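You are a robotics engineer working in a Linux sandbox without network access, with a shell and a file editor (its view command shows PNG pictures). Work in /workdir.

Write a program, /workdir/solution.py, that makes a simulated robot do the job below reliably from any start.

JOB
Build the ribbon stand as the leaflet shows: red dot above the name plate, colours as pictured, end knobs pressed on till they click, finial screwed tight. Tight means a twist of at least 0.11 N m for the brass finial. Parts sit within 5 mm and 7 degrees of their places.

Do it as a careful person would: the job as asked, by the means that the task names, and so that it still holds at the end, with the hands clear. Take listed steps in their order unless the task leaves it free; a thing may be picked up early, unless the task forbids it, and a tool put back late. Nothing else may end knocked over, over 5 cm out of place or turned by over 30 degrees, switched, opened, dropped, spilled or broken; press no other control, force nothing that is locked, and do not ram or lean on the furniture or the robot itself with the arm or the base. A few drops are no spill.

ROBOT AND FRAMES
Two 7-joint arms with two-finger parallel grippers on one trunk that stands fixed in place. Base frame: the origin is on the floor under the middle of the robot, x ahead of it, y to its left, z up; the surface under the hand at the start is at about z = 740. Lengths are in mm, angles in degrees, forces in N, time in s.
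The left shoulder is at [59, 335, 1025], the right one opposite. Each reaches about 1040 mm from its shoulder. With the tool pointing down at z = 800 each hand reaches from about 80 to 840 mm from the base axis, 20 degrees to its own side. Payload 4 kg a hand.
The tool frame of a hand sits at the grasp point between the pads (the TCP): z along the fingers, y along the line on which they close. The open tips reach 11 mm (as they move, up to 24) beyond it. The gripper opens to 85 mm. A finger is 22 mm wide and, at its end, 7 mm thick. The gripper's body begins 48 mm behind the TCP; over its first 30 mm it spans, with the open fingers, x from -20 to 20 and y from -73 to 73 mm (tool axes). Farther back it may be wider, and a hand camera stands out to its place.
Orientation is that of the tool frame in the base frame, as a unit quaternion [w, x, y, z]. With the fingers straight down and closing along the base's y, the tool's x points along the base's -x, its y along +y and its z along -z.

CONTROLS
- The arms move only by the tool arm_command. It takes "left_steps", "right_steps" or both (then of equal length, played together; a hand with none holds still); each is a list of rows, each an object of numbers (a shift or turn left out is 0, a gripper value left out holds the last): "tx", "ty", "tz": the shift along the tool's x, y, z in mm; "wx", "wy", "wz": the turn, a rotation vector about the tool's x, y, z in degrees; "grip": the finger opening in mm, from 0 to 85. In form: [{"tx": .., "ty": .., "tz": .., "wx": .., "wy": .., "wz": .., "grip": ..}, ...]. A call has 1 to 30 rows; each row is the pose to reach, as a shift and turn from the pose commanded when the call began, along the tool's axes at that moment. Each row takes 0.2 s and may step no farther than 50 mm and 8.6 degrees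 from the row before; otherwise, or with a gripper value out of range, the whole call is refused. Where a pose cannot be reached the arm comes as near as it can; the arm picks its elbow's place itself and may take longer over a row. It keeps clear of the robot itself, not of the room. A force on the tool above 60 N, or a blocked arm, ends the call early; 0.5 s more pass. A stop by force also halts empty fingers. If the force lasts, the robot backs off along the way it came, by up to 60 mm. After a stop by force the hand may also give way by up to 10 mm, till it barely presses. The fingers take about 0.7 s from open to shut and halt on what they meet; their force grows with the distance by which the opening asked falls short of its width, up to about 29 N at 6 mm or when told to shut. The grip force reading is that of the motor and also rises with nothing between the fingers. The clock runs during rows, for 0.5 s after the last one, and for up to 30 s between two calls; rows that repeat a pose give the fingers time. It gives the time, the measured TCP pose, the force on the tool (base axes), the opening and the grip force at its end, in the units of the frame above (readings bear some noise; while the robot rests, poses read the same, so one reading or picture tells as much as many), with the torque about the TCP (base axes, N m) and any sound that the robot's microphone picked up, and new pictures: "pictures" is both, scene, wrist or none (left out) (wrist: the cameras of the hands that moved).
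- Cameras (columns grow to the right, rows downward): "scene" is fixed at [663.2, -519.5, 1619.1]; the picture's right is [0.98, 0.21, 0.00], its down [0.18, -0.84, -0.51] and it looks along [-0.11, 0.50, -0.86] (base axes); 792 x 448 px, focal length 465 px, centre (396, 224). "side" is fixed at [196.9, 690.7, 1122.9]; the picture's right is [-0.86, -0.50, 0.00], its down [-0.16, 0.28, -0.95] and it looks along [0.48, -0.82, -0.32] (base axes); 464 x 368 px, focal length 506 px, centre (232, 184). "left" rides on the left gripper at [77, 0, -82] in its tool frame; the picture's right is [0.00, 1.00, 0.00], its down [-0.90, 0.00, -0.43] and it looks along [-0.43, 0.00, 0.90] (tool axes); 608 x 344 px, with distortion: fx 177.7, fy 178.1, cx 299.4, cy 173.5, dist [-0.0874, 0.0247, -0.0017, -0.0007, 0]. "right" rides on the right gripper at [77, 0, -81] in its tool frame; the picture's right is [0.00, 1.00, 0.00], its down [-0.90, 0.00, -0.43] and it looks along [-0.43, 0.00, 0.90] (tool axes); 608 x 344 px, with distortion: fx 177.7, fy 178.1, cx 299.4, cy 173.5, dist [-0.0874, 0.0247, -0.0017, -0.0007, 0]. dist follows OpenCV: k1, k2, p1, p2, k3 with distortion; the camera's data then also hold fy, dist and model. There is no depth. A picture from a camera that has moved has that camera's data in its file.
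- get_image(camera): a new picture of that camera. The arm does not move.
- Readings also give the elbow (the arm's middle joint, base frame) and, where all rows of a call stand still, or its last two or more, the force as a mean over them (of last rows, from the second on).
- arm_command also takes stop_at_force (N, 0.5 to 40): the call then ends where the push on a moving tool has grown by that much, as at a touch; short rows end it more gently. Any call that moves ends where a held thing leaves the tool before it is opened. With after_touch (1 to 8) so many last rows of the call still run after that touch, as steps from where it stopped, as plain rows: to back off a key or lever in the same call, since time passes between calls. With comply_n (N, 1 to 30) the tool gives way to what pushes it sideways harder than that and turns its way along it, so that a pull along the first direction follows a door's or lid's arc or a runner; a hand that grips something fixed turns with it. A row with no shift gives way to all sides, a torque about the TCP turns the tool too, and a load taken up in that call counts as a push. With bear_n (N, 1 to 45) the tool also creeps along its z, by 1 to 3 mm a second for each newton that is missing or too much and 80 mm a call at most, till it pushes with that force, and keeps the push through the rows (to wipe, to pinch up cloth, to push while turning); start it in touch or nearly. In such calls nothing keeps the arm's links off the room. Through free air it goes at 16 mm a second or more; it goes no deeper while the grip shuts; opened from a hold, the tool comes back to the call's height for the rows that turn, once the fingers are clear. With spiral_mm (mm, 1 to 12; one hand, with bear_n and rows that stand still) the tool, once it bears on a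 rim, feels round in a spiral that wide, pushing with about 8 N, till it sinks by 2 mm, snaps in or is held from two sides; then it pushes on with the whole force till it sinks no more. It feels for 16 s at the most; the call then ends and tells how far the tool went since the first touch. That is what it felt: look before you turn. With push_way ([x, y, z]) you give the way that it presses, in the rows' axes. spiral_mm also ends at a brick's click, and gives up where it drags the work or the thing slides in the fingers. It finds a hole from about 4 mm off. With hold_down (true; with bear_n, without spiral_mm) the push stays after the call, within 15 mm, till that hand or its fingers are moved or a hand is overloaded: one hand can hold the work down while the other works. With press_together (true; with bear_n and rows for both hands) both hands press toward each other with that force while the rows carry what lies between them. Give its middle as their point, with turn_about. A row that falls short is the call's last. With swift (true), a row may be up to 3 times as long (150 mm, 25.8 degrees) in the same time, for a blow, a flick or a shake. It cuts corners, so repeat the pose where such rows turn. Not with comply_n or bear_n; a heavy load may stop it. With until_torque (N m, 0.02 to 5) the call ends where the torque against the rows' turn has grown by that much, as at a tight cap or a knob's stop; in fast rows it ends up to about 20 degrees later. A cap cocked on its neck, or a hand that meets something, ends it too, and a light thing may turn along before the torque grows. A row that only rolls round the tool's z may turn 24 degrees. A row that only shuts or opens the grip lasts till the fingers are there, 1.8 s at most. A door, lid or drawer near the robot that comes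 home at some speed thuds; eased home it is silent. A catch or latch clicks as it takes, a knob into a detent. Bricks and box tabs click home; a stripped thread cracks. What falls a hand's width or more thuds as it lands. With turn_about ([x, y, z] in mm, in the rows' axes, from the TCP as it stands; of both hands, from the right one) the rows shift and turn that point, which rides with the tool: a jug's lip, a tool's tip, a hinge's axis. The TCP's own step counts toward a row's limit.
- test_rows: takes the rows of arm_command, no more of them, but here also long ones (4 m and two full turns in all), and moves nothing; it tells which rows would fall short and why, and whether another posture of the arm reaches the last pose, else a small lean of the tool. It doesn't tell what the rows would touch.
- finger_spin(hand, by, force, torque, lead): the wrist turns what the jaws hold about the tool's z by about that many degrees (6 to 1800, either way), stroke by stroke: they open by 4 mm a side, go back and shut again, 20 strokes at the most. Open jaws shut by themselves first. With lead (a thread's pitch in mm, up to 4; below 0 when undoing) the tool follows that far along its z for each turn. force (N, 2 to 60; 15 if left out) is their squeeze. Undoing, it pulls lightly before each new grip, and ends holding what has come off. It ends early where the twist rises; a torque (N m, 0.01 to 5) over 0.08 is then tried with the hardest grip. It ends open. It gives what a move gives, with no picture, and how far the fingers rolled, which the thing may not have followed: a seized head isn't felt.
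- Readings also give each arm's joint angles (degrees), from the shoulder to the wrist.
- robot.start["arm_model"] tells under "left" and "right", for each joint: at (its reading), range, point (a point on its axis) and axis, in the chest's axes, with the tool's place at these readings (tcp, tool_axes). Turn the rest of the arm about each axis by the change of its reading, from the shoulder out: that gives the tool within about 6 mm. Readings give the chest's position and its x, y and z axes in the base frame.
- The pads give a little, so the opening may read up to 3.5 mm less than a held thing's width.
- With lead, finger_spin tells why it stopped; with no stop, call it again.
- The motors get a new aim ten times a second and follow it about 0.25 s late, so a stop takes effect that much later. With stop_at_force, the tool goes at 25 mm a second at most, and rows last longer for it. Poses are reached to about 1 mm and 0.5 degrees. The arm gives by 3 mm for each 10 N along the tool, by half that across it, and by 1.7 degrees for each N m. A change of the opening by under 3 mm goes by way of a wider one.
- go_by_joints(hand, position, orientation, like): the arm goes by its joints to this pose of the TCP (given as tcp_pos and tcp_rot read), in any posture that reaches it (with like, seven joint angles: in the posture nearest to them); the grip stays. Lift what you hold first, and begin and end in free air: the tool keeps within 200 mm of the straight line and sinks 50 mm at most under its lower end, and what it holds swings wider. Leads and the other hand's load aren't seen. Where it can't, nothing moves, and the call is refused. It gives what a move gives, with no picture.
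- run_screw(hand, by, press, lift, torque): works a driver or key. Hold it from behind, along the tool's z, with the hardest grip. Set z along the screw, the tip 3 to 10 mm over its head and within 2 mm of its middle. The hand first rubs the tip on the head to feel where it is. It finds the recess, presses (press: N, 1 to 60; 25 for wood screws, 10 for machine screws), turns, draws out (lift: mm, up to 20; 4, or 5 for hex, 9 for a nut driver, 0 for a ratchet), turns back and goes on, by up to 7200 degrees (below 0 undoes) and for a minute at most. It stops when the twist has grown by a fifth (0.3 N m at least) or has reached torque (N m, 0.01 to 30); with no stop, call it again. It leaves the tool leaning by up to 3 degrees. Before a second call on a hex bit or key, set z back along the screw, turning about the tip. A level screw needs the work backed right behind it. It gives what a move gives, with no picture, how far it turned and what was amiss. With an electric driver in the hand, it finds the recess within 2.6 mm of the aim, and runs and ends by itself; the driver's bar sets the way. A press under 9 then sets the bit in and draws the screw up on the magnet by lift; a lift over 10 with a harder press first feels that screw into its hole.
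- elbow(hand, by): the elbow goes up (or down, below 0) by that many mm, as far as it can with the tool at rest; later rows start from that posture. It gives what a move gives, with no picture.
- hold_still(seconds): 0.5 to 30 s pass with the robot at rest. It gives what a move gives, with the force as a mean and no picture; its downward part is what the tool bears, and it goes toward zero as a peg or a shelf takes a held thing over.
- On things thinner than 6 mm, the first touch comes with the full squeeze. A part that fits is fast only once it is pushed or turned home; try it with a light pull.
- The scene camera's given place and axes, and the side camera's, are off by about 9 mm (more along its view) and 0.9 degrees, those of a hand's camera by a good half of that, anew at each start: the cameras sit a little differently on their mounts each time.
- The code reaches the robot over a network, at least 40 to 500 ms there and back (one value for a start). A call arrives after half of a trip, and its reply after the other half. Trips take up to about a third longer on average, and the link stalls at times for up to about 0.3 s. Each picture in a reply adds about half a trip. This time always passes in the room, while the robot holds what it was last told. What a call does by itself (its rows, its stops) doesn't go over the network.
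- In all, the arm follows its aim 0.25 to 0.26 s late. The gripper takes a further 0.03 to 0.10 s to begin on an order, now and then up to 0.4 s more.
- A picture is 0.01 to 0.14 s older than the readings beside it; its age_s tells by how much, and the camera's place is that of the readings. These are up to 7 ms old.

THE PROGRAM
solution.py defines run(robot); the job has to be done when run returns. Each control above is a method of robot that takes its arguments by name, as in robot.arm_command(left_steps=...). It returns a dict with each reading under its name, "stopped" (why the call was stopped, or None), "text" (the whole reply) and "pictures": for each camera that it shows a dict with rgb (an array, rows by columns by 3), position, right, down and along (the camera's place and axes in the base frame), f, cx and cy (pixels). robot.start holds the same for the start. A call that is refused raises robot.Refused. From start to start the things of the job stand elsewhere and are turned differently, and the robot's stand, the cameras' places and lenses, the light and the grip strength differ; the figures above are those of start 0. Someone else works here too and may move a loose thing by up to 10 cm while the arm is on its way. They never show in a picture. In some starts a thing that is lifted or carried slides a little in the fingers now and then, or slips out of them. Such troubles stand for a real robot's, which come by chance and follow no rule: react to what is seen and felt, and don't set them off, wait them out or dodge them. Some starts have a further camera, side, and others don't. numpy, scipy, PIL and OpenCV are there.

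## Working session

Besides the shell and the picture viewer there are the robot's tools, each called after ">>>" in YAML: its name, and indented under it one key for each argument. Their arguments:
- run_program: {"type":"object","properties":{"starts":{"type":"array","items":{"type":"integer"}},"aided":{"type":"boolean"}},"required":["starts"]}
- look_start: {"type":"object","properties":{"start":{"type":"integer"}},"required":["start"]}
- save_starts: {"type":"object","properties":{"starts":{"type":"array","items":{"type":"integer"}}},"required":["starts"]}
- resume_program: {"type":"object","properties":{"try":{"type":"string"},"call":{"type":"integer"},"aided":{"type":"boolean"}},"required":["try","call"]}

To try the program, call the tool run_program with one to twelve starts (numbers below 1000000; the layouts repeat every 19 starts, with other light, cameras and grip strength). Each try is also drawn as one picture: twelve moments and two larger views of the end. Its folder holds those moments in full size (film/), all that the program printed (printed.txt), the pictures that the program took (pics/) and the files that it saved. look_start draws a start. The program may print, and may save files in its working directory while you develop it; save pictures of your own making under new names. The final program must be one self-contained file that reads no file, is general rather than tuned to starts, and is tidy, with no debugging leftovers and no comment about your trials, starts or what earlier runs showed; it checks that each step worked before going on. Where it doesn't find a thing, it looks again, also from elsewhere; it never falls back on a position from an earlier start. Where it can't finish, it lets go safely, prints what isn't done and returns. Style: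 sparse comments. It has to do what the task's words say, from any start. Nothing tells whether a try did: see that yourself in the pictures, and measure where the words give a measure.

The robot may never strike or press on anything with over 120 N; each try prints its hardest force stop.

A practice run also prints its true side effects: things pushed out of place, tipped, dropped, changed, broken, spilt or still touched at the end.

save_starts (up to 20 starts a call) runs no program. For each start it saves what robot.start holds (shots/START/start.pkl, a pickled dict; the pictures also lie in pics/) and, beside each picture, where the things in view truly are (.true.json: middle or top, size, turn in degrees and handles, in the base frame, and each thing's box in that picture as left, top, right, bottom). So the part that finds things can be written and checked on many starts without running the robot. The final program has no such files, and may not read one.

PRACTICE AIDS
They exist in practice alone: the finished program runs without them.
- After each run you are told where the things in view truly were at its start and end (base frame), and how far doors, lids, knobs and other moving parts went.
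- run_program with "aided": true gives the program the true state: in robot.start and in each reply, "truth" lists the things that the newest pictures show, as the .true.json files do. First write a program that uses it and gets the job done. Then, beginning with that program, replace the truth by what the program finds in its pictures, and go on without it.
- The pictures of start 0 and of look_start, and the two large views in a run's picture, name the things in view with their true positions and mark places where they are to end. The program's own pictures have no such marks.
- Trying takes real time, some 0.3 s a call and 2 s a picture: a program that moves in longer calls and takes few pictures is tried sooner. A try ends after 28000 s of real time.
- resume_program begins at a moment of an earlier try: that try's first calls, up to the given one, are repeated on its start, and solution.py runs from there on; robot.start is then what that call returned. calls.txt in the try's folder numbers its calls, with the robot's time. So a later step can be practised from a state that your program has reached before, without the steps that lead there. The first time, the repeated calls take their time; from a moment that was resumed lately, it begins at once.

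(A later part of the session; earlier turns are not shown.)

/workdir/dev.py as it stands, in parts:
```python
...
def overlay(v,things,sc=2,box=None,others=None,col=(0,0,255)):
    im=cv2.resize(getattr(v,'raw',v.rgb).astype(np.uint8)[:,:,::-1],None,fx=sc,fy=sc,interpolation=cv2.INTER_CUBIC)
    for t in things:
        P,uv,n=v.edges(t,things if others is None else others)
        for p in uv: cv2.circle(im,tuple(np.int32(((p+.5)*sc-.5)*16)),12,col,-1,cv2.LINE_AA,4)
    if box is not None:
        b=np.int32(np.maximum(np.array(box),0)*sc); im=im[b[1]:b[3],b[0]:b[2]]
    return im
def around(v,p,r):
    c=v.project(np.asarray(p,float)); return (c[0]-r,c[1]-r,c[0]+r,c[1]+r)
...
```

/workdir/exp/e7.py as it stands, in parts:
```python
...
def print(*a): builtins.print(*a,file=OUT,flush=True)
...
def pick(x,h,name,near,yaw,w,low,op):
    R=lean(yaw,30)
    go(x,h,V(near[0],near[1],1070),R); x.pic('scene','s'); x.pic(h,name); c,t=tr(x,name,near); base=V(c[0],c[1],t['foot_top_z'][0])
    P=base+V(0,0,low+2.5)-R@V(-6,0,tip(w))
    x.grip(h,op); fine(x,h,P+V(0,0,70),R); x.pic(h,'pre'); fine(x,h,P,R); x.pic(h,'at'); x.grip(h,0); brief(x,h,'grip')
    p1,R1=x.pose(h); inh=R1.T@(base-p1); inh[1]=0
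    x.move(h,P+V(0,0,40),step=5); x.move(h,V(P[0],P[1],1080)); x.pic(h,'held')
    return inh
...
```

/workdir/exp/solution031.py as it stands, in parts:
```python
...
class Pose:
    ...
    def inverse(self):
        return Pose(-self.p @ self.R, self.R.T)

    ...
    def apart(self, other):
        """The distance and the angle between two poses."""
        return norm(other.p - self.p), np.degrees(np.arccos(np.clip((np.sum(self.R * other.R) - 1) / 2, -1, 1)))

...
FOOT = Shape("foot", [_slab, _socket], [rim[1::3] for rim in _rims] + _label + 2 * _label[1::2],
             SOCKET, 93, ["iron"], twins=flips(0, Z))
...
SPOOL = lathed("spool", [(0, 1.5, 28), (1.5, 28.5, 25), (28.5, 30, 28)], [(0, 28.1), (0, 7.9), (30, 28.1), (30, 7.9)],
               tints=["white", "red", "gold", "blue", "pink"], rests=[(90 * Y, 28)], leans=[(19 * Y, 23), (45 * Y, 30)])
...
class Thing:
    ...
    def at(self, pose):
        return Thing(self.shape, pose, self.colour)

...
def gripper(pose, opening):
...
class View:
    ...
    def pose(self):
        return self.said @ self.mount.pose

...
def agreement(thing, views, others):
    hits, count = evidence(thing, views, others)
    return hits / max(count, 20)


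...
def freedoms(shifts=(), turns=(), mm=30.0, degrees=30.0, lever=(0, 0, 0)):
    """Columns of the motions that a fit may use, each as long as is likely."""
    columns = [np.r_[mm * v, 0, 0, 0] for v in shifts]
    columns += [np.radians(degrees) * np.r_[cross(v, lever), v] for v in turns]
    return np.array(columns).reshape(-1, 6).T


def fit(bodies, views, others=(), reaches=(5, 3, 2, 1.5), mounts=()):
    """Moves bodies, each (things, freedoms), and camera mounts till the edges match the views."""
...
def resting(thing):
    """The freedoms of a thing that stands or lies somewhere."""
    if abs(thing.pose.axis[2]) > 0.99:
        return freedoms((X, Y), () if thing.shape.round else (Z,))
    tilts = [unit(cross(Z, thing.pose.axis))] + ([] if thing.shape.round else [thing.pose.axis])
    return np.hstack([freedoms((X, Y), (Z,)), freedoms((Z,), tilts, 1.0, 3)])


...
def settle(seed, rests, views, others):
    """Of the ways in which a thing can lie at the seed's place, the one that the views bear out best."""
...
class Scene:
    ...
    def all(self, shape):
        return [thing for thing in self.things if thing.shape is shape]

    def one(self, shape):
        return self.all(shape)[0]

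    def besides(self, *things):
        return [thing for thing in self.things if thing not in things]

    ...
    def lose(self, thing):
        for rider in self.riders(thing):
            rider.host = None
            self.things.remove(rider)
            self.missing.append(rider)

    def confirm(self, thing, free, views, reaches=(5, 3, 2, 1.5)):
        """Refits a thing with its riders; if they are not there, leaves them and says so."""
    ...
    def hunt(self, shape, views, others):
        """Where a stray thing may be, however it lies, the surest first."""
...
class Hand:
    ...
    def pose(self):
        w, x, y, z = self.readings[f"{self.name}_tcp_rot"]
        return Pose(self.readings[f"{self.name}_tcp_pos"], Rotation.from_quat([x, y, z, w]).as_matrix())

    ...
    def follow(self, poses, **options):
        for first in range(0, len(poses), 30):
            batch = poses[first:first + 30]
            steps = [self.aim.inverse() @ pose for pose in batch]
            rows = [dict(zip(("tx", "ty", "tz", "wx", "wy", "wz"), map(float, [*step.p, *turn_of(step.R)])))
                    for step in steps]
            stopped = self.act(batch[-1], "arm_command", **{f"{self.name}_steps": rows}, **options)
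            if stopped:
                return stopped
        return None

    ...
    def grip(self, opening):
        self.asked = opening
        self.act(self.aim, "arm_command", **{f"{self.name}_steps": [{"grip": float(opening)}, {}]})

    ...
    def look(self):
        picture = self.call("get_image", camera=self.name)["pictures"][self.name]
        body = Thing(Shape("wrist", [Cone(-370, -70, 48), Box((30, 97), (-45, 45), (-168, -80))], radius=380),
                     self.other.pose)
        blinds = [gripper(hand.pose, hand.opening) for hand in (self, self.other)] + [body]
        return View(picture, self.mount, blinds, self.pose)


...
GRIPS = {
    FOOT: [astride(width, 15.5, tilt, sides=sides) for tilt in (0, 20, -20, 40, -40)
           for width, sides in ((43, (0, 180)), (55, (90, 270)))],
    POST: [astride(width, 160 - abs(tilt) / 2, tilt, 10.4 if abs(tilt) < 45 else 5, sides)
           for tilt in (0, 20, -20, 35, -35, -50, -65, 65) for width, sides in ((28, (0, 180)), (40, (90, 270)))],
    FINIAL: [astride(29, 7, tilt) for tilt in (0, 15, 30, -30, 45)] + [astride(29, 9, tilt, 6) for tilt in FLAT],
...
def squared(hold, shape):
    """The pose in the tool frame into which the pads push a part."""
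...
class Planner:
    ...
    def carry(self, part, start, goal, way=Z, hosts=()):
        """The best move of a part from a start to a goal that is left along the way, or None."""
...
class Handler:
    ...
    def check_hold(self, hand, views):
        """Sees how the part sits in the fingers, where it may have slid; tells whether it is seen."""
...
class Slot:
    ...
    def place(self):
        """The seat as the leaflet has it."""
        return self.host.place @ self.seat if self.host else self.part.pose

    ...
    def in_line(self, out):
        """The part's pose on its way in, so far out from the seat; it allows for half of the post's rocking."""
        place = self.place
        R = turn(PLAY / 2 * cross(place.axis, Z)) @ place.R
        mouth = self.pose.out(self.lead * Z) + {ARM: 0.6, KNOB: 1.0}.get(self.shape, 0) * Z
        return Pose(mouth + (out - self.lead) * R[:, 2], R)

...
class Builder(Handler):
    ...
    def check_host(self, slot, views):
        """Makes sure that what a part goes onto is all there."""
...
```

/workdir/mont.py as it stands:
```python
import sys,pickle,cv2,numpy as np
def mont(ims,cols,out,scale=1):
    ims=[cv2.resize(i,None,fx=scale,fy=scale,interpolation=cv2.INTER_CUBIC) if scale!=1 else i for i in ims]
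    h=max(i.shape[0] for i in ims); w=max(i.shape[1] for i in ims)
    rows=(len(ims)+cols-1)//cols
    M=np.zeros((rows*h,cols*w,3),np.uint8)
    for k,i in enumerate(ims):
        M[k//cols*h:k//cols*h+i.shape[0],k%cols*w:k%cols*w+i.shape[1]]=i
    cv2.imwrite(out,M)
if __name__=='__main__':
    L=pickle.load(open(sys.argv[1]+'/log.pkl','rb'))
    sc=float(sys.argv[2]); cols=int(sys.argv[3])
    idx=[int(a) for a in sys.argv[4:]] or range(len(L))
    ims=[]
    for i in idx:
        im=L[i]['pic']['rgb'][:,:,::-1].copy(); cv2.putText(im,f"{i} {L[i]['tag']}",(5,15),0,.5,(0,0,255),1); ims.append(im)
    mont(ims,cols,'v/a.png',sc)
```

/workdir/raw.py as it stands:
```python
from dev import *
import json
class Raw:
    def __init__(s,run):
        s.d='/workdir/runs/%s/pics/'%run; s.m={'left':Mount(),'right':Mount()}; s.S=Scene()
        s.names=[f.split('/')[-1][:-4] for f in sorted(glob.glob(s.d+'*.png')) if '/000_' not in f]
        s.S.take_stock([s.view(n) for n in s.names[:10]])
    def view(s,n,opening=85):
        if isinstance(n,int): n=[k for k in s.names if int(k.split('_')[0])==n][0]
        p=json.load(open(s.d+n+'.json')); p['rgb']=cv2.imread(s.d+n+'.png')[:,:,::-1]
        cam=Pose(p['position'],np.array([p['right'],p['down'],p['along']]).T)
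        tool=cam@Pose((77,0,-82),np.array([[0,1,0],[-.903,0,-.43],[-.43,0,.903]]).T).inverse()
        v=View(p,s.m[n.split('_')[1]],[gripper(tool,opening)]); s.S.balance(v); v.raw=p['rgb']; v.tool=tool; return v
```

```bash
cd /workdir && sed -n '395,500p' runs/032_start193/calls.txt | tr '\n' ';' | sed 's/arm_command/A/g; s/get_image/IMG/g; s/ s / /g'; python3 -c "
import cv2,numpy as np
d='runs/032_start193/pics/'
n=['435_left','450_left','451_right','455_left','456_right','464_left','512_left','513_right','526_left','527_right']
ims=[cv2.putText(cv2.imread(d+k+'.png'),k,(5,20),0,0.7,(0,0,255),2) for k in n]
cv2.imwrite('m.png',np.vstack([np.hstack(ims[i:i+2]) for i in range(0,10,2)]))
"
```

```text
395 1052.5 A;396 1055.3 A;397 1058.6 A;398 1060.4 A;399 1061.9 elbow;400 1063.3 A;401 1063.5 IMG;402 1063.9 IMG;403 1067.6 A;404 1069.5 A;405 1072.1 A;406 1072.3 IMG;407 1072.8 IMG;408 1076.7 A;409 1079.2 A;410 1080.8 A;411 1084.3 A;412 1088.8 A;413 1091.8 A;414 1092.1 IMG;415 1094.7 A;416 1095.0 IMG;417 1099.6 A;418 1101.6 A;419 1101.9 IMG;420 1104.8 A;421 1107.4 A;422 1109.0 A;423 1109.2 IMG;424 1112.0 A;425 1113.3 A;426 1116.6 A;427 1118.8 A;428 1119.1 IMG;429 1122.5 A;430 1125.2 A;431 1125.4 IMG;432 1135.9 A;433 1138.8 A;434 1141.8 A;435 1143.1 A;436 1143.3 IMG;437 1148.8 A;438 1150.5 elbow;439 1150.8 IMG;440 1154.2 A;441 1155.8 A;442 1156.1 IMG;443 1159.2 A;444 1162.0 A;445 1164.6 A;446 1166.8 elbow;447 1169.1 A;448 1170.8 elbow;449 1171.1 IMG;450 1172.8 A;451 1175.6 A;452 1177.7 A;453 1180.7 A;454 1184.2 A;455 1189.2 A;456 1192.0 A;457 1195.2 A;458 1197.1 A;459 1198.8 elbow;460 1200.2 A;461 1200.5 IMG;462 1200.9 IMG;463 1204.2 A;464 1206.0 A;465 1208.9 A;466 1215.3 A;467 1216.6 A;468 1218.2 A;469 1224.6 A;470 1226.0 A;471 1227.7 A;472 1232.1 A;473 1234.3 A;474 1234.5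 IMG;475 1234.9 IMG;476 1238.7 A;477 1241.3 A;478 1243.1 A;479 1246.7 A;480 1248.6 A;481 1248.9 IMG;482 1251.0 A;483 1253.6 A;484 1256.1 A;485 1257.6 A;486 1259.8 A;487 1260.0 IMG;488 1264.4 A;489 1266.7 A;490 1268.1 A;491 1268.3 IMG;492 1271.3 A;493 1273.9 A;494 1275.6 A;495 1275.9 IMG;496 1278.9 A;497 1282.2 A;498 1284.4 A;499 1284.6 IMG;500 1288.0 A;
```

View /workdir/m.png

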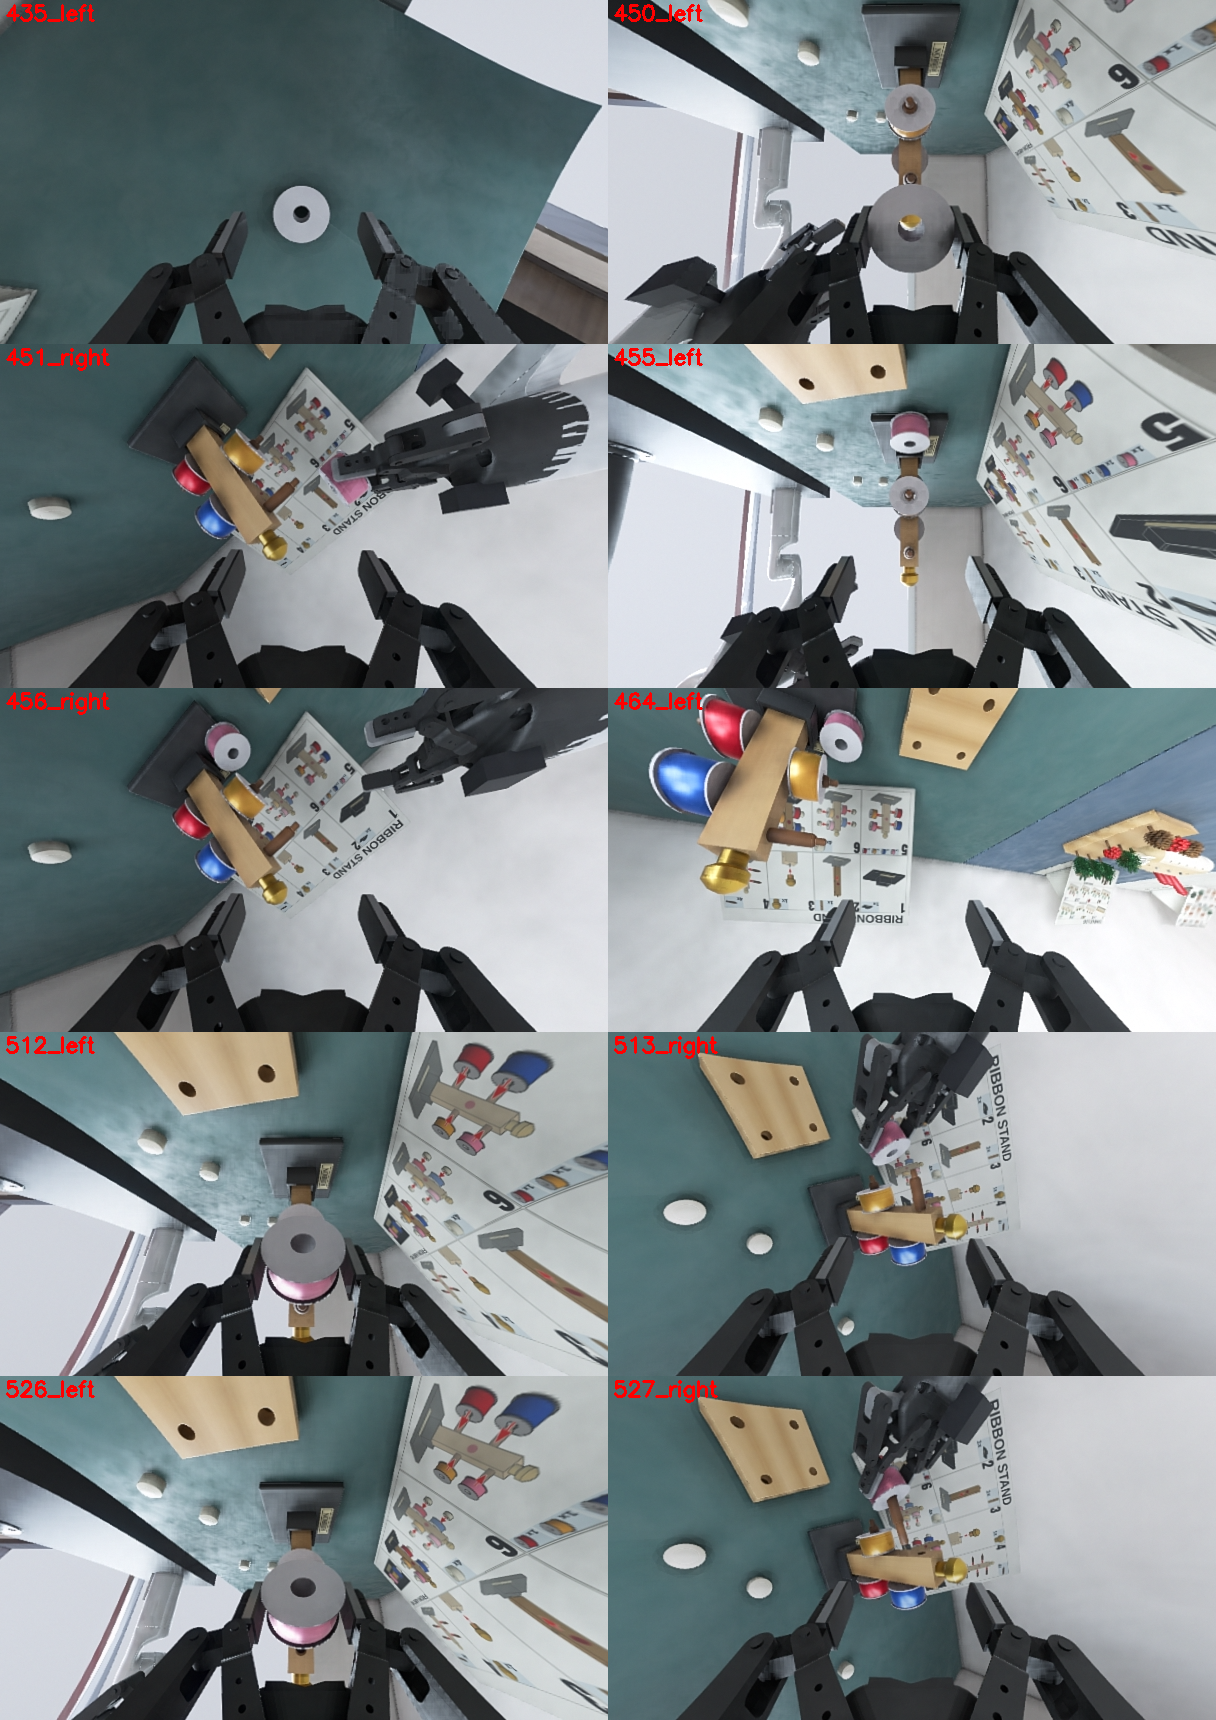

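```bash
cd /workdir && cat dev.py | head -60; cat hold.py | head -60; cat devwrap.py
```

```text
import glob,pickle,sys,time
SRC=''.join(open(f).read() for f in sorted(glob.glob('/workdir/src/*.py')))
open('/workdir/_all.py','w').write(SRC)
from _all import *
import _all
from mont import mont
np.set_printoptions(precision=2,suppress=True,linewidth=200)
SH={'foot':FOOT,'post':POST,'spool arm':ARM,'ribbon spool':SPOOL,'knob':KNOB,'finial':FINIAL,'holder':HOLDER}
NAME={id(v):k for k,v in SH.items()}
def true_things(T):
    out=[]
    for t in T:
        for k,s in SH.items():
            if k in t['name'] and t['tilt']<3:
                th=Thing(s,Pose(vec(*t['centre'][:2],t['foot_top_z'][0]),turn(t['yaw']*Z)),t['name'].split()[1] if s is SPOOL else None); out.append(th)
    return out
def tcp(st,h):
    q=st[h+'_tcp_rot']; return Pose(st[h+'_tcp_pos'],Rotation.from_quat([q[1],q[2],q[3],q[0]]).as_matrix())
def mkview(e,mounts):
    v=View(e['pic'],mounts[e['cam']],[gripper(tcp(e['state'],h),e['state'][h+'_grip_width']) for h in('left','right')],tcp(e['state'],e['cam']) if e['cam'] in('left','right') else None); v.raw=e['pic']['rgb']; return v
def overlay(v,things,sc=2,box=None,others=None,col=(0,0,255)):
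    im=cv2.resize(getattr(v,'raw',v.rgb).astype(np.uint8)[:,:,::-1],None,fx=sc,fy=sc,interpolation=cv2.INTER_CUBIC)
    for t in things:
        P,uv,n=v.edges(t,things if others is None else others)
        for p in uv: cv2.circle(im,tuple(np.int32(((p+.5)*sc-.5)*16)),12,col,-1,cv2.LINE_AA,4)
    if box is not None:
        b=np.int32(np.maximum(np.array(box),0)*sc); im=im[b[1]:b[3],b[0]:b[2]]
    return im
def around(v,p,r):
    c=v.project(np.asarray(p,float)); return (c[0]-r,c[1]-r,c[0]+r,c[1]+r)
def ortho(v,pose,u,w,ur,wr,o,sc=4,grid=10):
    a,b=np.meshgrid(np.arange(ur[0],ur[1],1/sc),np.arange(wr[1],wr[0],-1/sc))
    im=sample(v.raw.astype(np.float32),v.project(pose.out(o+a[...,None]*u+b[...,None]*w))).astype(np.uint8)[:,:,::-1].copy()
    for x in np.arange(np.ceil(ur[0]/grid)*grid,ur[1],grid):
        for y in np.arange(np.ceil(wr[0]/grid)*grid,wr[1],grid):
            c=(int(round((x-ur[0])*sc)),int(round((wr[1]-y)*sc))); cv2.drawMarker(im,c,(255,0,0),0,5,1)
            if x==np.ceil(ur[0]/grid)*grid: cv2.putText(im,str(int(y)),(0,c[1]-2),0,.35,(0,0,255))
    return im
SETS=sorted(glob.glob('/workdir/runs/007_*')+glob.glob('/workdir/runs/009_*'))
def dataset(d):
    L=pickle.load(open(d+'/log.pkl','rb'))
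    mounts={c:Mount() for c in('left','right')}
    T={}
    for e in L:
        for t in e['truth'] or []: T[t['name'],round(t['centre'][0]/1),round(t['centre'][1]/1)]=t
    V=[mkview(e,mounts) for e in L if e['tag']=='survey']
    return V,true_things(T.values()),mounts,[t for t in T.values() if 'leaf' in t['name']]
from off import *
import re,collections
K=int(sys.argv[1]); rng=np.random.default_rng(K); res=collections.defaultdict(list); t0=time.process_time(); N=0
for d in runs('016,017')[K::2]:
    R=Run(d); L=open(d+'/dev.txt').read().split('\n')
    for k,l in enumerate(L):
        m=re.match(r' *(\d+) +\S+ hold (.*) agree',l)
        if not m or m[2]=='foot': continue
        n=int(m[1]); i=R.at(n); ids=[j for j in (i-1,i) if R.looks[j]['n']>=n-1]
        if 'start11' in d and m[2]=='post': continue
        if rng.random()>0.9 and not (m[2]=='knob' and '017_start4' in d): continue
        b=R.builder(i); V=[R.view(b,j) for j in ids]; h=[h for h in b.hands if h.load][0]; part=h.load; t=R.true(i,part); p0=part.pose
        try:
            if len(ids)>1: b.check_stand(V)
        except Trouble: pass
        for size in (0,1):
            x,y,z=h.pose.R.T; a=rng.uniform(0,360); r=size*rng.uniform(4,13)
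            if size and norm(p0.out(part.shape.length/2*Z)-t['centre'])>4: continue
            part.pose=p0.turned(turn(size*rng.normal(0,4)*y),h.pose.p).shifted(r*(cos(a)*x+sin(a)*z)); h.hold=h.pose.inverse()@part.pose
            ok=b.check_hold(h,V); E=part.middle-t['centre']; e=max(norm(across(E,part.pose.axis))*1.3,abs(E@part.pose.axis)/3); N+=1
            res[part.shape.name,size,len(ids)].append(ok and e<2.6)
            if not(ok and e<2.6) and len(ids)>1: print(d[14:],n,part,size,ok,'r %.0f across %.1f along %.1f'%(r,norm(across(E,part.pose.axis)),E@part.pose.axis),'ag %.2f'%agreement(part,V,b.scene.besides(part)))
print({k:'%d/%d'%(sum(v),len(v)) for k,v in sorted(res.items())},'%.2f s each'%((time.process_time()-t0)/N))


# ================================================================ development only
import pickle, traceback, time, inspect
_run = run
_DROP = 0
_SH = {'iron foot': 'foot', 'wooden post': 'post', 'spool arm': 'arm', 'ribbon spool': 'spool', 'end knob': 'knob', 'finial': 'finial', 'arm holder': 'holder', 'leaflet': 'leaflet'}
np.set_printoptions(precision=1, suppress=True, linewidth=250)


class _Spy:
    def __init__(s, robot):
        s.r, s.start, s.Refused = robot, robot.start, robot.Refused
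        s.n, s.calls, s.looks, s.truth, s.f = 0, [], [], robot.start.get('truth') or [], open('dev.txt', 'w')
        s.clock, s.b, s.known = 0, None, {}
        s.dice = np.random.default_rng(int(robot.start['left_tcp_pos'][0] * 10))

    def say(s, *a):
        print('%4d %6.1f' % (s.n, s.clock), *a, file=s.f, flush=True)

    def true(s, thing):
        L = [t for t in s.truth if any(k in t['name'] and v == thing.shape.name for k, v in _SH.items())]
        if not L: return ''
        t = min(L, key=lambda t: norm(vec(*t['centre']) - thing.middle))
        return 'ERR %s yaw %s/%.1f tilt %s/%.1f' % (thing.middle - t['centre'], t['yaw'], heading(thing.pose.R[:, 0]), t['tilt'], angle(thing.pose.axis, Z))

    def __getattr__(s, name):
        def call(**k):
            s.n += 1
            if name == 'arm_command' and _DROP:
                h = 'left' if 'left_steps' in k else 'right'; H = s.b.hands[h == 'right']
                if H.load and H.load.shape is not FOOT and 'travel' in [f.function for f in inspect.stack(0)] and s.dice.random() < _DROP * len(k[h + '_steps']) / 40 * (1.6 if H.load.shape in (POST, FINIAL) else 1):
                    rows = k[h + '_steps']; cut = s.dice.integers(len(rows)); rows = [dict(r) for r in rows[:min(cut + 2, 26)]]
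                    rows[max(len(rows) - 2, 0)]['grip'] = min(H.width + 10, 85)
                    rows += [dict(rows[-1], grip=min(H.width + 10, 85))] * 2 + [dict(rows[-1], grip=float(H.asked))] * 2
                    k[h + '_steps'] = rows; s.say('DEVDROP', H.load)
            try: rep = getattr(s.r, name)(**k)
            except s.r.Refused as e:
                s.say('REFUSED', name, e); raise
            s.truth = rep.get('truth') or s.truth
            s.clock = rep.get('clock', s.clock)
            slim = {a: b for a, b in rep.items() if a != 'pictures'}
            slim['pictures'] = {c: {a: b for a, b in p.items() if a != 'rgb'} for c, p in (rep.get('pictures') or {}).items()}
            s.calls.append((name, k, slim))
            h = k.get('hand') or k.get('camera') or ('left' if 'left_steps' in k else 'right')
            who = '<'.join([f.function for f in inspect.stack(0)[1:] if f.function not in ('call', 'act', 'follow', 'w', '<listcomp>')][:3])
            ex = [x for x in rep['text'].split('\n') if not x.startswith(('left_', 'right_', 'clock', 'chest')) and 'allow a turn' not in x and not x.startswith('stopped')]
            if name == 'get_image': s.say('  pic', h, who, '#%d' % len(s.looks))
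            else:
                H = s.b.hands[h == 'right']; extra = ''
                w, x, y, z = rep[h + '_tcp_rot']; P = Pose(rep[h + '_tcp_pos'], Rotation.from_quat([x, y, z, w]).as_matrix())
                if name == 'arm_command':
                    r = k[h + '_steps'][-1]
                    aim = H.aim @ Pose([r.get(a, 0) for a in ('tx', 'ty', 'tz')], turn([r.get(a, 0) for a in ('wx', 'wy', 'wz')]))
                    extra = 'n%d off %s %.1f' % (len(k[h + '_steps']), P.p - aim.p, aim.apart(P)[1])
                s.say('  ', h[0], who, P.p, extra, 'el %.0f' % norm(H.elbow(P.out(WRIST)) - rep[h + '_elbow']), 'F', vec(*rep[h + '_contact_force']), 'w', rep[h + '_grip_width'], (rep['stopped'] or '').replace('the force on the tool changed by as much as was asked', 'FSTOP').replace('stopped in ', '').split('; the commanded')[0], ex or '')
                if H.load and name == 'arm_command' and 'move' in who: s.say('     load', s.true(H.load.at(P @ H.hold)))
            return rep
        return call


def run(robot):
    spy = _Spy(robot)

    def hook(cls, name, before=None, after=None):
        old = getattr(cls, name)
        def w(self, *a, **k):
            memo = before(self, *a, **k) if before else None
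            r = old(self, *a, **k)
            if after: after(self, r, memo, *a, **k)
            return r
        setattr(cls, name, w)

    def snap(b, r, memo, hand):
        T = b.scene.things
        spy.looks.append(dict(n=spy.n, call=len(spy.calls) - 1, hand=hand.name, truth=spy.truth,
                              readings={a: v for a, v in hand.readings.items() if a not in ('pictures', 'truth', 'arm_model', 'text')},
                              things=[(t.shape.name, t.pose.p, t.pose.R, t.colour) for t in T],
                              table=(b.scene.table.pose.p, b.scene.table.half, heading(b.scene.table.pose.R[:, 0])),
                              hosts=[T.index(t.host) if t.host else None for t in T], fast=[s.fast for s in b.slots], missing=[(t.shape.name, t.pose.p, t.pose.R, t.colour) for t in b.scene.missing], slots=[T.index(s.part) if s.part else None for s in b.slots],
                              hands=[(T.index(h.load) if h.load else None, h.mount.pose.p, h.mount.pose.R, h.mount.lever) for h in b.hands]))
    hook(Builder, '__init__', after=lambda b, *a: setattr(spy, 'b', b))
    hook(Builder, 'look', after=snap)
    hook(Builder, 'do', lambda b, slot: spy.say('=====', slot.name))
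    hook(Builder, 'pick_up', lambda b, m: spy.say('PICK', m.part, m.hand.name, 'grip', GRIPS[m.part.shape].index(m.grip) if m.grip in GRIPS[m.part.shape] else 'PINCH w%d out %s tool %s' % (m.grip.width, m.out, m.pick.axis), m.part.pose.p))
    hook(Scene, 'confirm', lambda S, t, *a, **k: t.pose,
         lambda S, r, old, t, free, views, *a, **k: (not r or len(views) < 4) and spy.say('confirm', t, r, 'agree %.2f/%d' % (agreement(t, views, S.things), evidence(t, views, S.things)[1]), 'moved %.1f %.1f' % old.apart(t.pose), spy.true(t)))
    hook(Builder, 'check_seat', after=lambda b, r, m, slot, views, *a: spy.say('seat', slot.name, r, 'agree %.2f/%d' % (agreement(slot.part, views, b.scene.things), evidence(slot.part, views, b.scene.things)[1]), 'out %.1f' % slot.out(slot.part), spy.true(slot.part)))
    hook(Builder, 'refind', after=lambda b, r, m, t, views: spy.say('REFIND', t, r, t.middle, t.pose.axis, spy.true(t)))
    hook(Builder, 'press_again', lambda b, slot: spy.say('AGAIN', slot.name))
    hook(Builder, 'check_hold', lambda b, hand, views: hand.load.pose,
         lambda b, r, old, hand, views: spy.say('hold', hand.load, 'agree %.2f/%d' % (agreement(hand.load, views, b.scene.things), evidence(hand.load, views, b.scene.things)[1]), 'moved %.1f %.1f' % old.apart(hand.load.pose), spy.true(hand.load)))
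    old_build = Builder.build
    def build(b):
        try: old_build(b)
        except Exception:
            traceback.print_exc(); spy.say('CRASH', traceback.format_exc()); raise
    Builder.build = build
    old_init = Trouble.__init__
    def init(self, *a):
        old_init(self, *a); spy.say('TROUBLE', *a)
    Trouble.__init__ = init
    try:
        _run(spy)
    except Exception:
        traceback.print_exc(); spy.say(traceback.format_exc())
    finally:
        print('calls %d clock %.0f cpu %.0f' % (spy.n, spy.clock, time.process_time()))
        pickle.dump((spy.calls, spy.looks), open('log.pkl', 'wb'))
```

```bash
cd /workdir && cat > j193.py <<'E'
from raw import *
R=Raw('032_start193'); S=R.S
class FR:
    start={}
    Refused=Exception
def builder(vl,vr,w):
    for h,v,o in(('left',vl,w),('right',vr,85)):
        q=Rotation.from_matrix(v.tool.R).as_quat()
        FR.start.update({h+'_tcp_pos':v.tool.p,h+'_tcp_rot':[q[3],*q[:3]],h+'_grip_width':o})
    b=Builder(FR); b.scene=S; return b
V=[R.view(512,54),R.view(513)]
b=builder(*V,54)
b.foot.part=S.one(FOOT); used=[]
for s in b.slots[1:10]:
    s.part=[t for t in S.all(s.shape) if t not in used and t.colour==s.colour][0]; used.append(s.part); s.part.host=s.host.part; s.fast=True; s.done=True; s.part.pose=s.at_rest
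slot=b.slots[10]; part=[t for t in S.all(SPOOL) if t not in used][0]
W=[R.view(n) for n in (455,456,464,466,469,473,478,481,487,490,493,500)]
S.lose(part); f=S.hunt(SPOOL,W[4:8],S.things)[0]; f=settle(f,SPOOL.rests,W[8:11]+W[4:8],S.things); print('lying',f.middle,f.pose.axis,agreement(f,W[8:11],S.things))
S.things.append(part); part.pose=f.pose
m=b.planner.carry(part,part.pose,slot.place,slot.place.axis,[slot.host.part]); print(GRIPS[SPOOL].index(m.grip),m.pick.axis,m.pick.R[:,1],m.put.axis, 'hover true',W[-1].tool.axis,W[-1].tool.R[:,1])
part.pose=m.start; S.confirm(part,resting(part),W[-1:]); print('at pick',part.middle,part.pose.axis)
h=b.hands[0]; h.load=part; h.hold=squared(m.grip.tool.inverse(),SPOOL); part.pose=h.pose@h.hold
for v in V: v.blinds=[gripper(V[0].tool,54),gripper(V[1].tool,85)]
print('believed',part.middle,part.pose.axis,agreement(part,V,S.things)); p0=part.at(part.pose)
b.check_host(slot,V); ok=b.check_hold(h,V); print('seen',ok,part.middle,part.pose.axis,agreement(part,V,S.things),p0.pose.apart(part.pose))
p1=part.at(part.pose); p2=part.at(part.pose)
fit([([p2],freedoms((X,Y,Z),(X,Y,Z),10,20))],V,S.besides(part),(5,4,3,2,1.5,1.5)); print('free',p2.middle,p2.pose.axis,agreement(p2,V,S.besides(part)),p2.pose.apart(p1.pose))
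print('arm',slot.host.part.pose.p,slot.host.part.pose.axis,'line',slot.in_line(47).p,slot.in_line(47).axis)
cv2.imwrite('m.png',np.vstack([np.hstack([overlay(v,[t,slot.host.part],4,np.round(around(v,p0.middle,60)),S.besides(part)+[t]) for t in (p0,p1,p2)]) for v in V]))
E
python3 j193.py
```

```text
lying [526.19  66.26 766.69] [-0. -0.  1.] 0.9506579
0 [-0.04 -0.5  -0.87] [-1.    0.09 -0.  ] [-0.01 -0.87 -0.5 ] hover true [-0.13 -0.76 -0.63] [-0.98  0.18 -0.02]
at pick [526.67  66.24 766.69] [-0. -0.  1.]
believed [526.92 114.18 897.85] [0.02 0.93 0.36] 0.071955964
seen True [527.11 125.58 897.45] [ 0.02  1.   -0.05] 0.37858889 (np.float64(11.894032432253713), np.float64(23.79363848862636))
free [529.67 126.43 897.98] [-0.21  0.97 -0.09] 0.49380416 (np.float64(6.242482783587105), np.float64(13.488781914026395))
arm [524.34  -6.54 934.35] [ 0.02  1.   -0.02] line [525.94  75.43 932.71] [0.01 1.   0.02]
```

View /workdir/m.png

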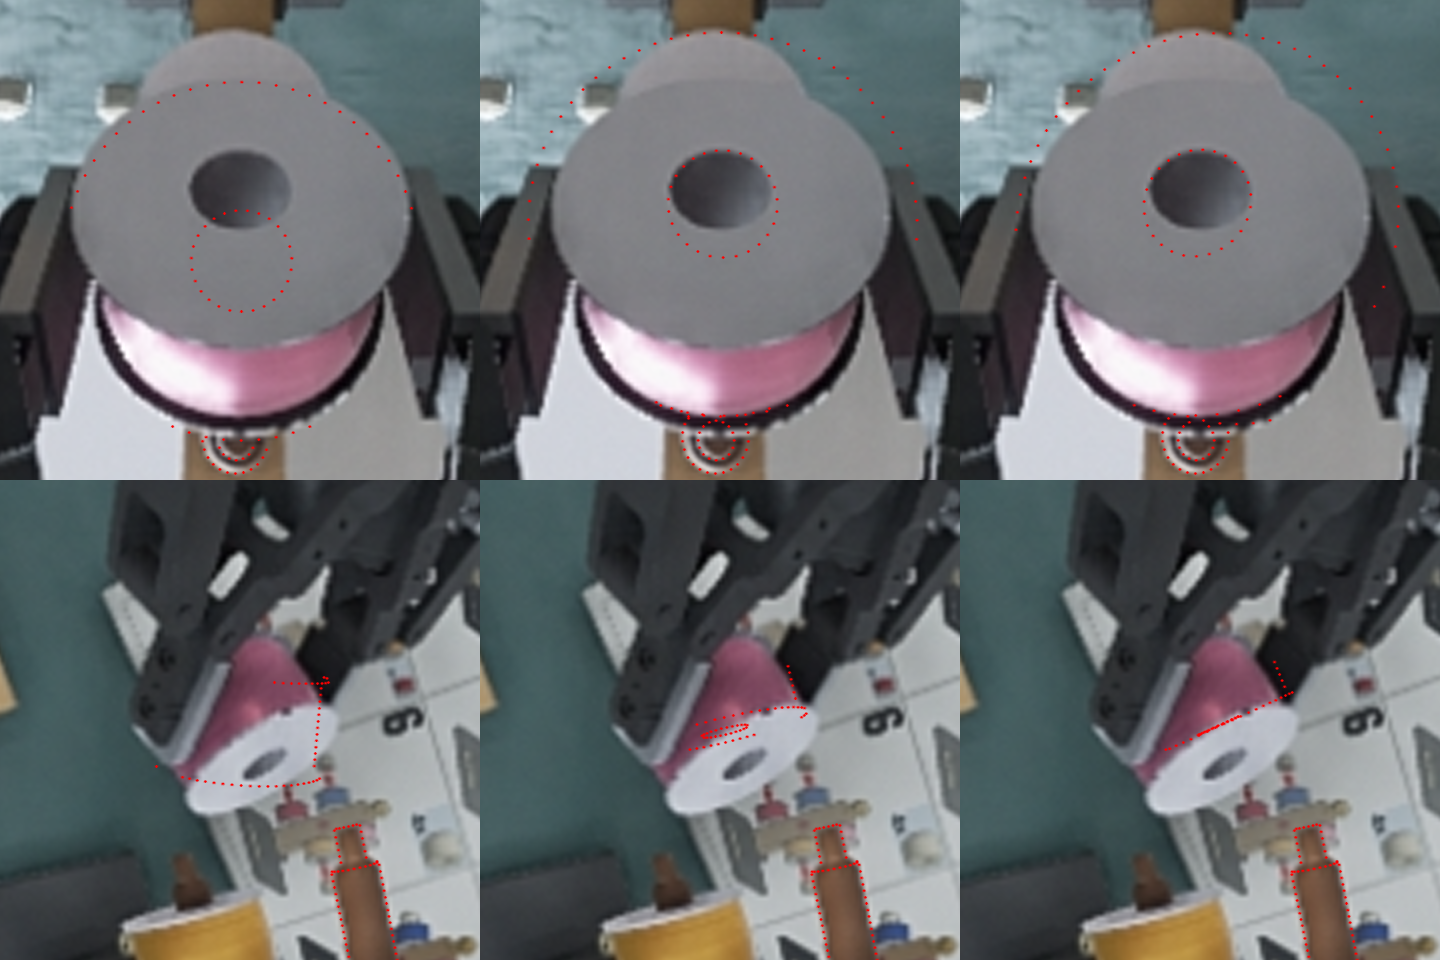

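```bash
cd /workdir && sed -i 's/squared(m.grip.tool.inverse(),SPOOL)/squared(GRIPS[SPOOL][3].tool.inverse(),SPOOL)/' j193.py && python3 j193.py
```

```text
lying [526.19  66.26 766.69] [-0. -0.  1.] 0.9506579
0 [-0.04 -0.5  -0.87] [-1.    0.09 -0.  ] [-0.01 -0.87 -0.5 ] hover true [-0.13 -0.76 -0.63] [-0.98  0.18 -0.02]
at pick [526.67  66.24 766.69] [-0. -0.  1.]
believed [526.91 113.41 898.7 ] [0.02 1.   0.02] 0.19685777
seen True [527.05 122.18 895.6 ] [ 0.02  0.98 -0.2 ] 0.38615927 (np.float64(9.078640912629387), np.float64(12.455710993218077))
free [526.86 122.06 895.56] [ 0.01  0.98 -0.2 ] 0.37261352 (np.float64(0.18779437829722131), np.float64(0.28172013218120656))
arm [524.35  -6.57 934.38] [ 0.02  1.   -0.02] line [525.88  75.4  932.71] [0.01 1.   0.02]
```

View /workdir/m.png

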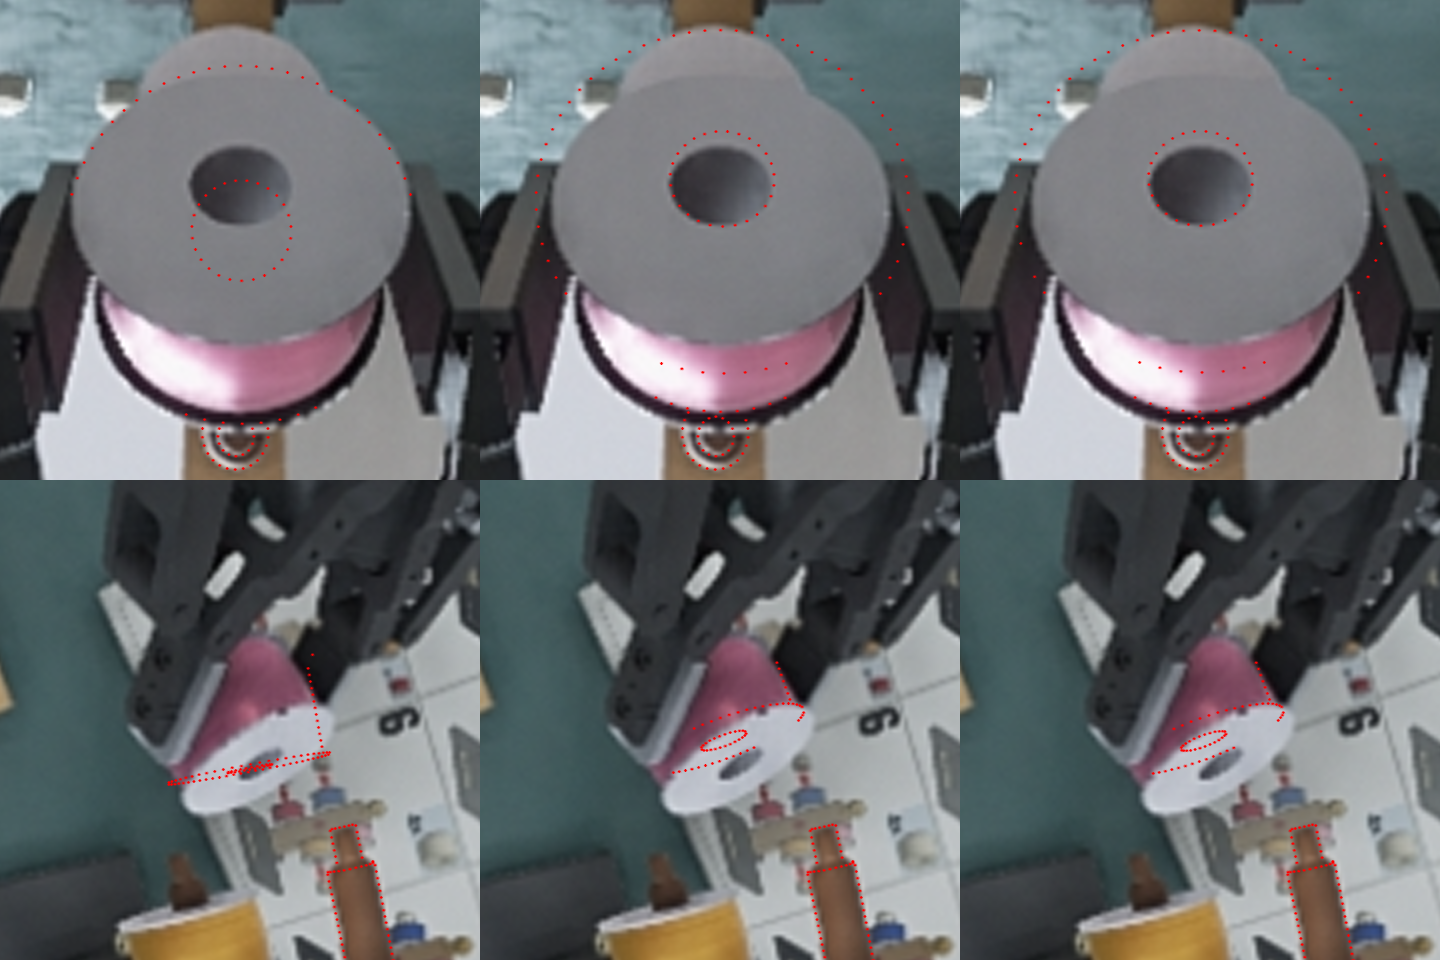

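```bash
cd /workdir && python3 - <<'E'
import glob,re,collections,numpy as np
D=collections.defaultdict(list)
for f in glob.glob('runs/01[6-9]*/dev.txt')+glob.glob('runs/02*/dev.txt'):
    for l in open(f):
        m=re.search(r' hold (.*) agree ([\d.]+)/(\d+) moved ([\d.]+) ([\d.]+)',l)
        if m: D[m[1].split()[-1]].append((float(m[2]),int(m[3]),float(m[4]),float(m[5]),f[5:-8],l.split()[0]))
for k,v in D.items():
    a=np.array([x[:4] for x in v]); print(k,len(v),'agree pct',np.percentile(a[:,0],[0,1,5,10,25,50]).round(2),'count',np.percentile(a[:,1],[5,50]),'turn pct',np.percentile(a[:,3],[50,90,95,99,100]).round(1))
    print('   big turns',[(x[4],x[5],x[0],x[2],x[3]) for x in v if x[3]>9][:8])
E
cat off.py | head -60
```

```text
post 176 agree pct [0.05 0.26 0.38 0.5  0.74 0.9 ] count [ 56. 156.] turn pct [ 0.1  1.8  3.2 13.8 21. ]
   big turns [('026_start0', '88', 0.44, 26.5, 12.9), ('027_start15', '216', 0.37, 48.6, 16.7), ('025_start166', '61', 0.35, 52.5, 21.0), ('025_start166', '74', 0.65, 38.5, 12.9)]
finial 89 agree pct [0.44 0.45 0.51 0.56 0.59 0.64] count [63. 79.] turn pct [0.1 1.9 2.5 3.2 4. ]
   big turns []
arm 293 agree pct [0.02 0.47 0.5  0.53 0.58 0.61] count [ 94. 101.] turn pct [0.3 1.3 1.6 2.1 2.3]
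   big turns []
spool 269 agree pct [0.49 0.52 0.57 0.6  0.65 0.71] count [166.4 180. ] turn pct [0.1 1.2 1.9 3.  4. ]
   big turns []
knob 271 agree pct [0.34 0.37 0.45 0.5  0.56 0.63] count [ 67. 106.] turn pct [0.1 1.9 2.4 5.7 7. ]
   big turns []
foot 54 agree pct [0.68 0.7  0.71 0.74 0.81 0.85] count [ 83.95 132.5 ] turn pct [1.  1.8 2.1 5.  6. ]
   big turns []
from dev import *
BY={s.name:s for s in(FOOT,POST,HOLDER,LEAFLET,ARM,SPOOL,KNOB,FINIAL)}
class Dummy:
    class Refused(Exception): pass
class Run:
    def __init__(s,d):
        s.d=d=d if '/' in d else '/workdir/runs/'+d; s.calls,s.looks=pickle.load(open(d+'/log.pkl','rb'))
        s.files=[f for f in sorted(glob.glob(d+'/pics/*.png'),key=lambda f:int(f.split('/')[-1].split('_')[0])) if '/000_' not in f]
        s.who={};slot=None
        for l in open(d+'/dev.txt'):
            if '=====' in l: slot=l.split('=====')[1].strip()
            if '  pic ' in l: s.who[int(l.split('#')[1])]=(l.split()[4].split('<')[-1],slot)
    def builder(s,i):
        L=s.looks[i]; r=Dummy(); r.start=L['readings']; b=Builder(r)
        b.scene.things=T=[Thing(BY[n],Pose(p,R),c) for n,p,R,c in L['things']]
        p,half,yaw=L['table']; b.scene.table=Table(p[:2],2*half,yaw)
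        for sl,k in zip(b.slots,L['slots']): sl.part=None if k is None else T[k]; sl.done=k is not None
        if 'hosts' in L:
            for t,k in zip(T,L['hosts']): t.host=None if k is None else T[k]
            for sl,f in zip(b.slots,L['fast']): sl.fast=f
            b.scene.missing=[Thing(BY[n],Pose(p,R),c) for n,p,R,c in L['missing']]
        else:
            for sl in b.slots[1:]:
                if sl.part: sl.part.host=sl.host.part; sl.fast=True
            for t in T:
                if t.shape is ARM and b.scene.one(HOLDER).distance(t.pose.p)<0: t.host=b.scene.one(HOLDER)
        for h,(k,p,R,lever) in zip(b.hands,L['hands']):
            h.mount.pose=Pose(p,R); h.mount.lever=lever
            if k is not None: h.load=T[k]; h.hold=h.pose.inverse()@h.load.pose; h.width=h.opening
        return b
    def view(s,b,i):
        L=s.looks[i]; h=b.hands[L['hand']=='right']; pic=dict(s.calls[L['call']][2]['pictures'][h.name]); pic['rgb']=cv2.imread(s.files[i])[:,:,::-1]
        h.readings.update(L['readings']); h.robot.get_image=lambda camera:{'pictures':{camera:pic},'text':''}
        v=b.look(h); v.raw=pic['rgb']; return v
    def at(s,n): return [i for i,L in enumerate(s.looks) if L['n']>=n][0]
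    def true(s,i,thing):
        nm={'arm':'spool arm','spool':'ribbon spool'}.get(thing.shape.name,thing.shape.name)
        L=[t for t in s.looks[i]['truth']+s.looks[i-1]['truth'] if nm in t['name']]
        return min(L,key=lambda t:norm(thing.middle-t['centre'])) if L else None
def runs(pat): return [d for p in pat.split(',') for d in sorted(glob.glob('/workdir/runs/%s_*'%p))]
```

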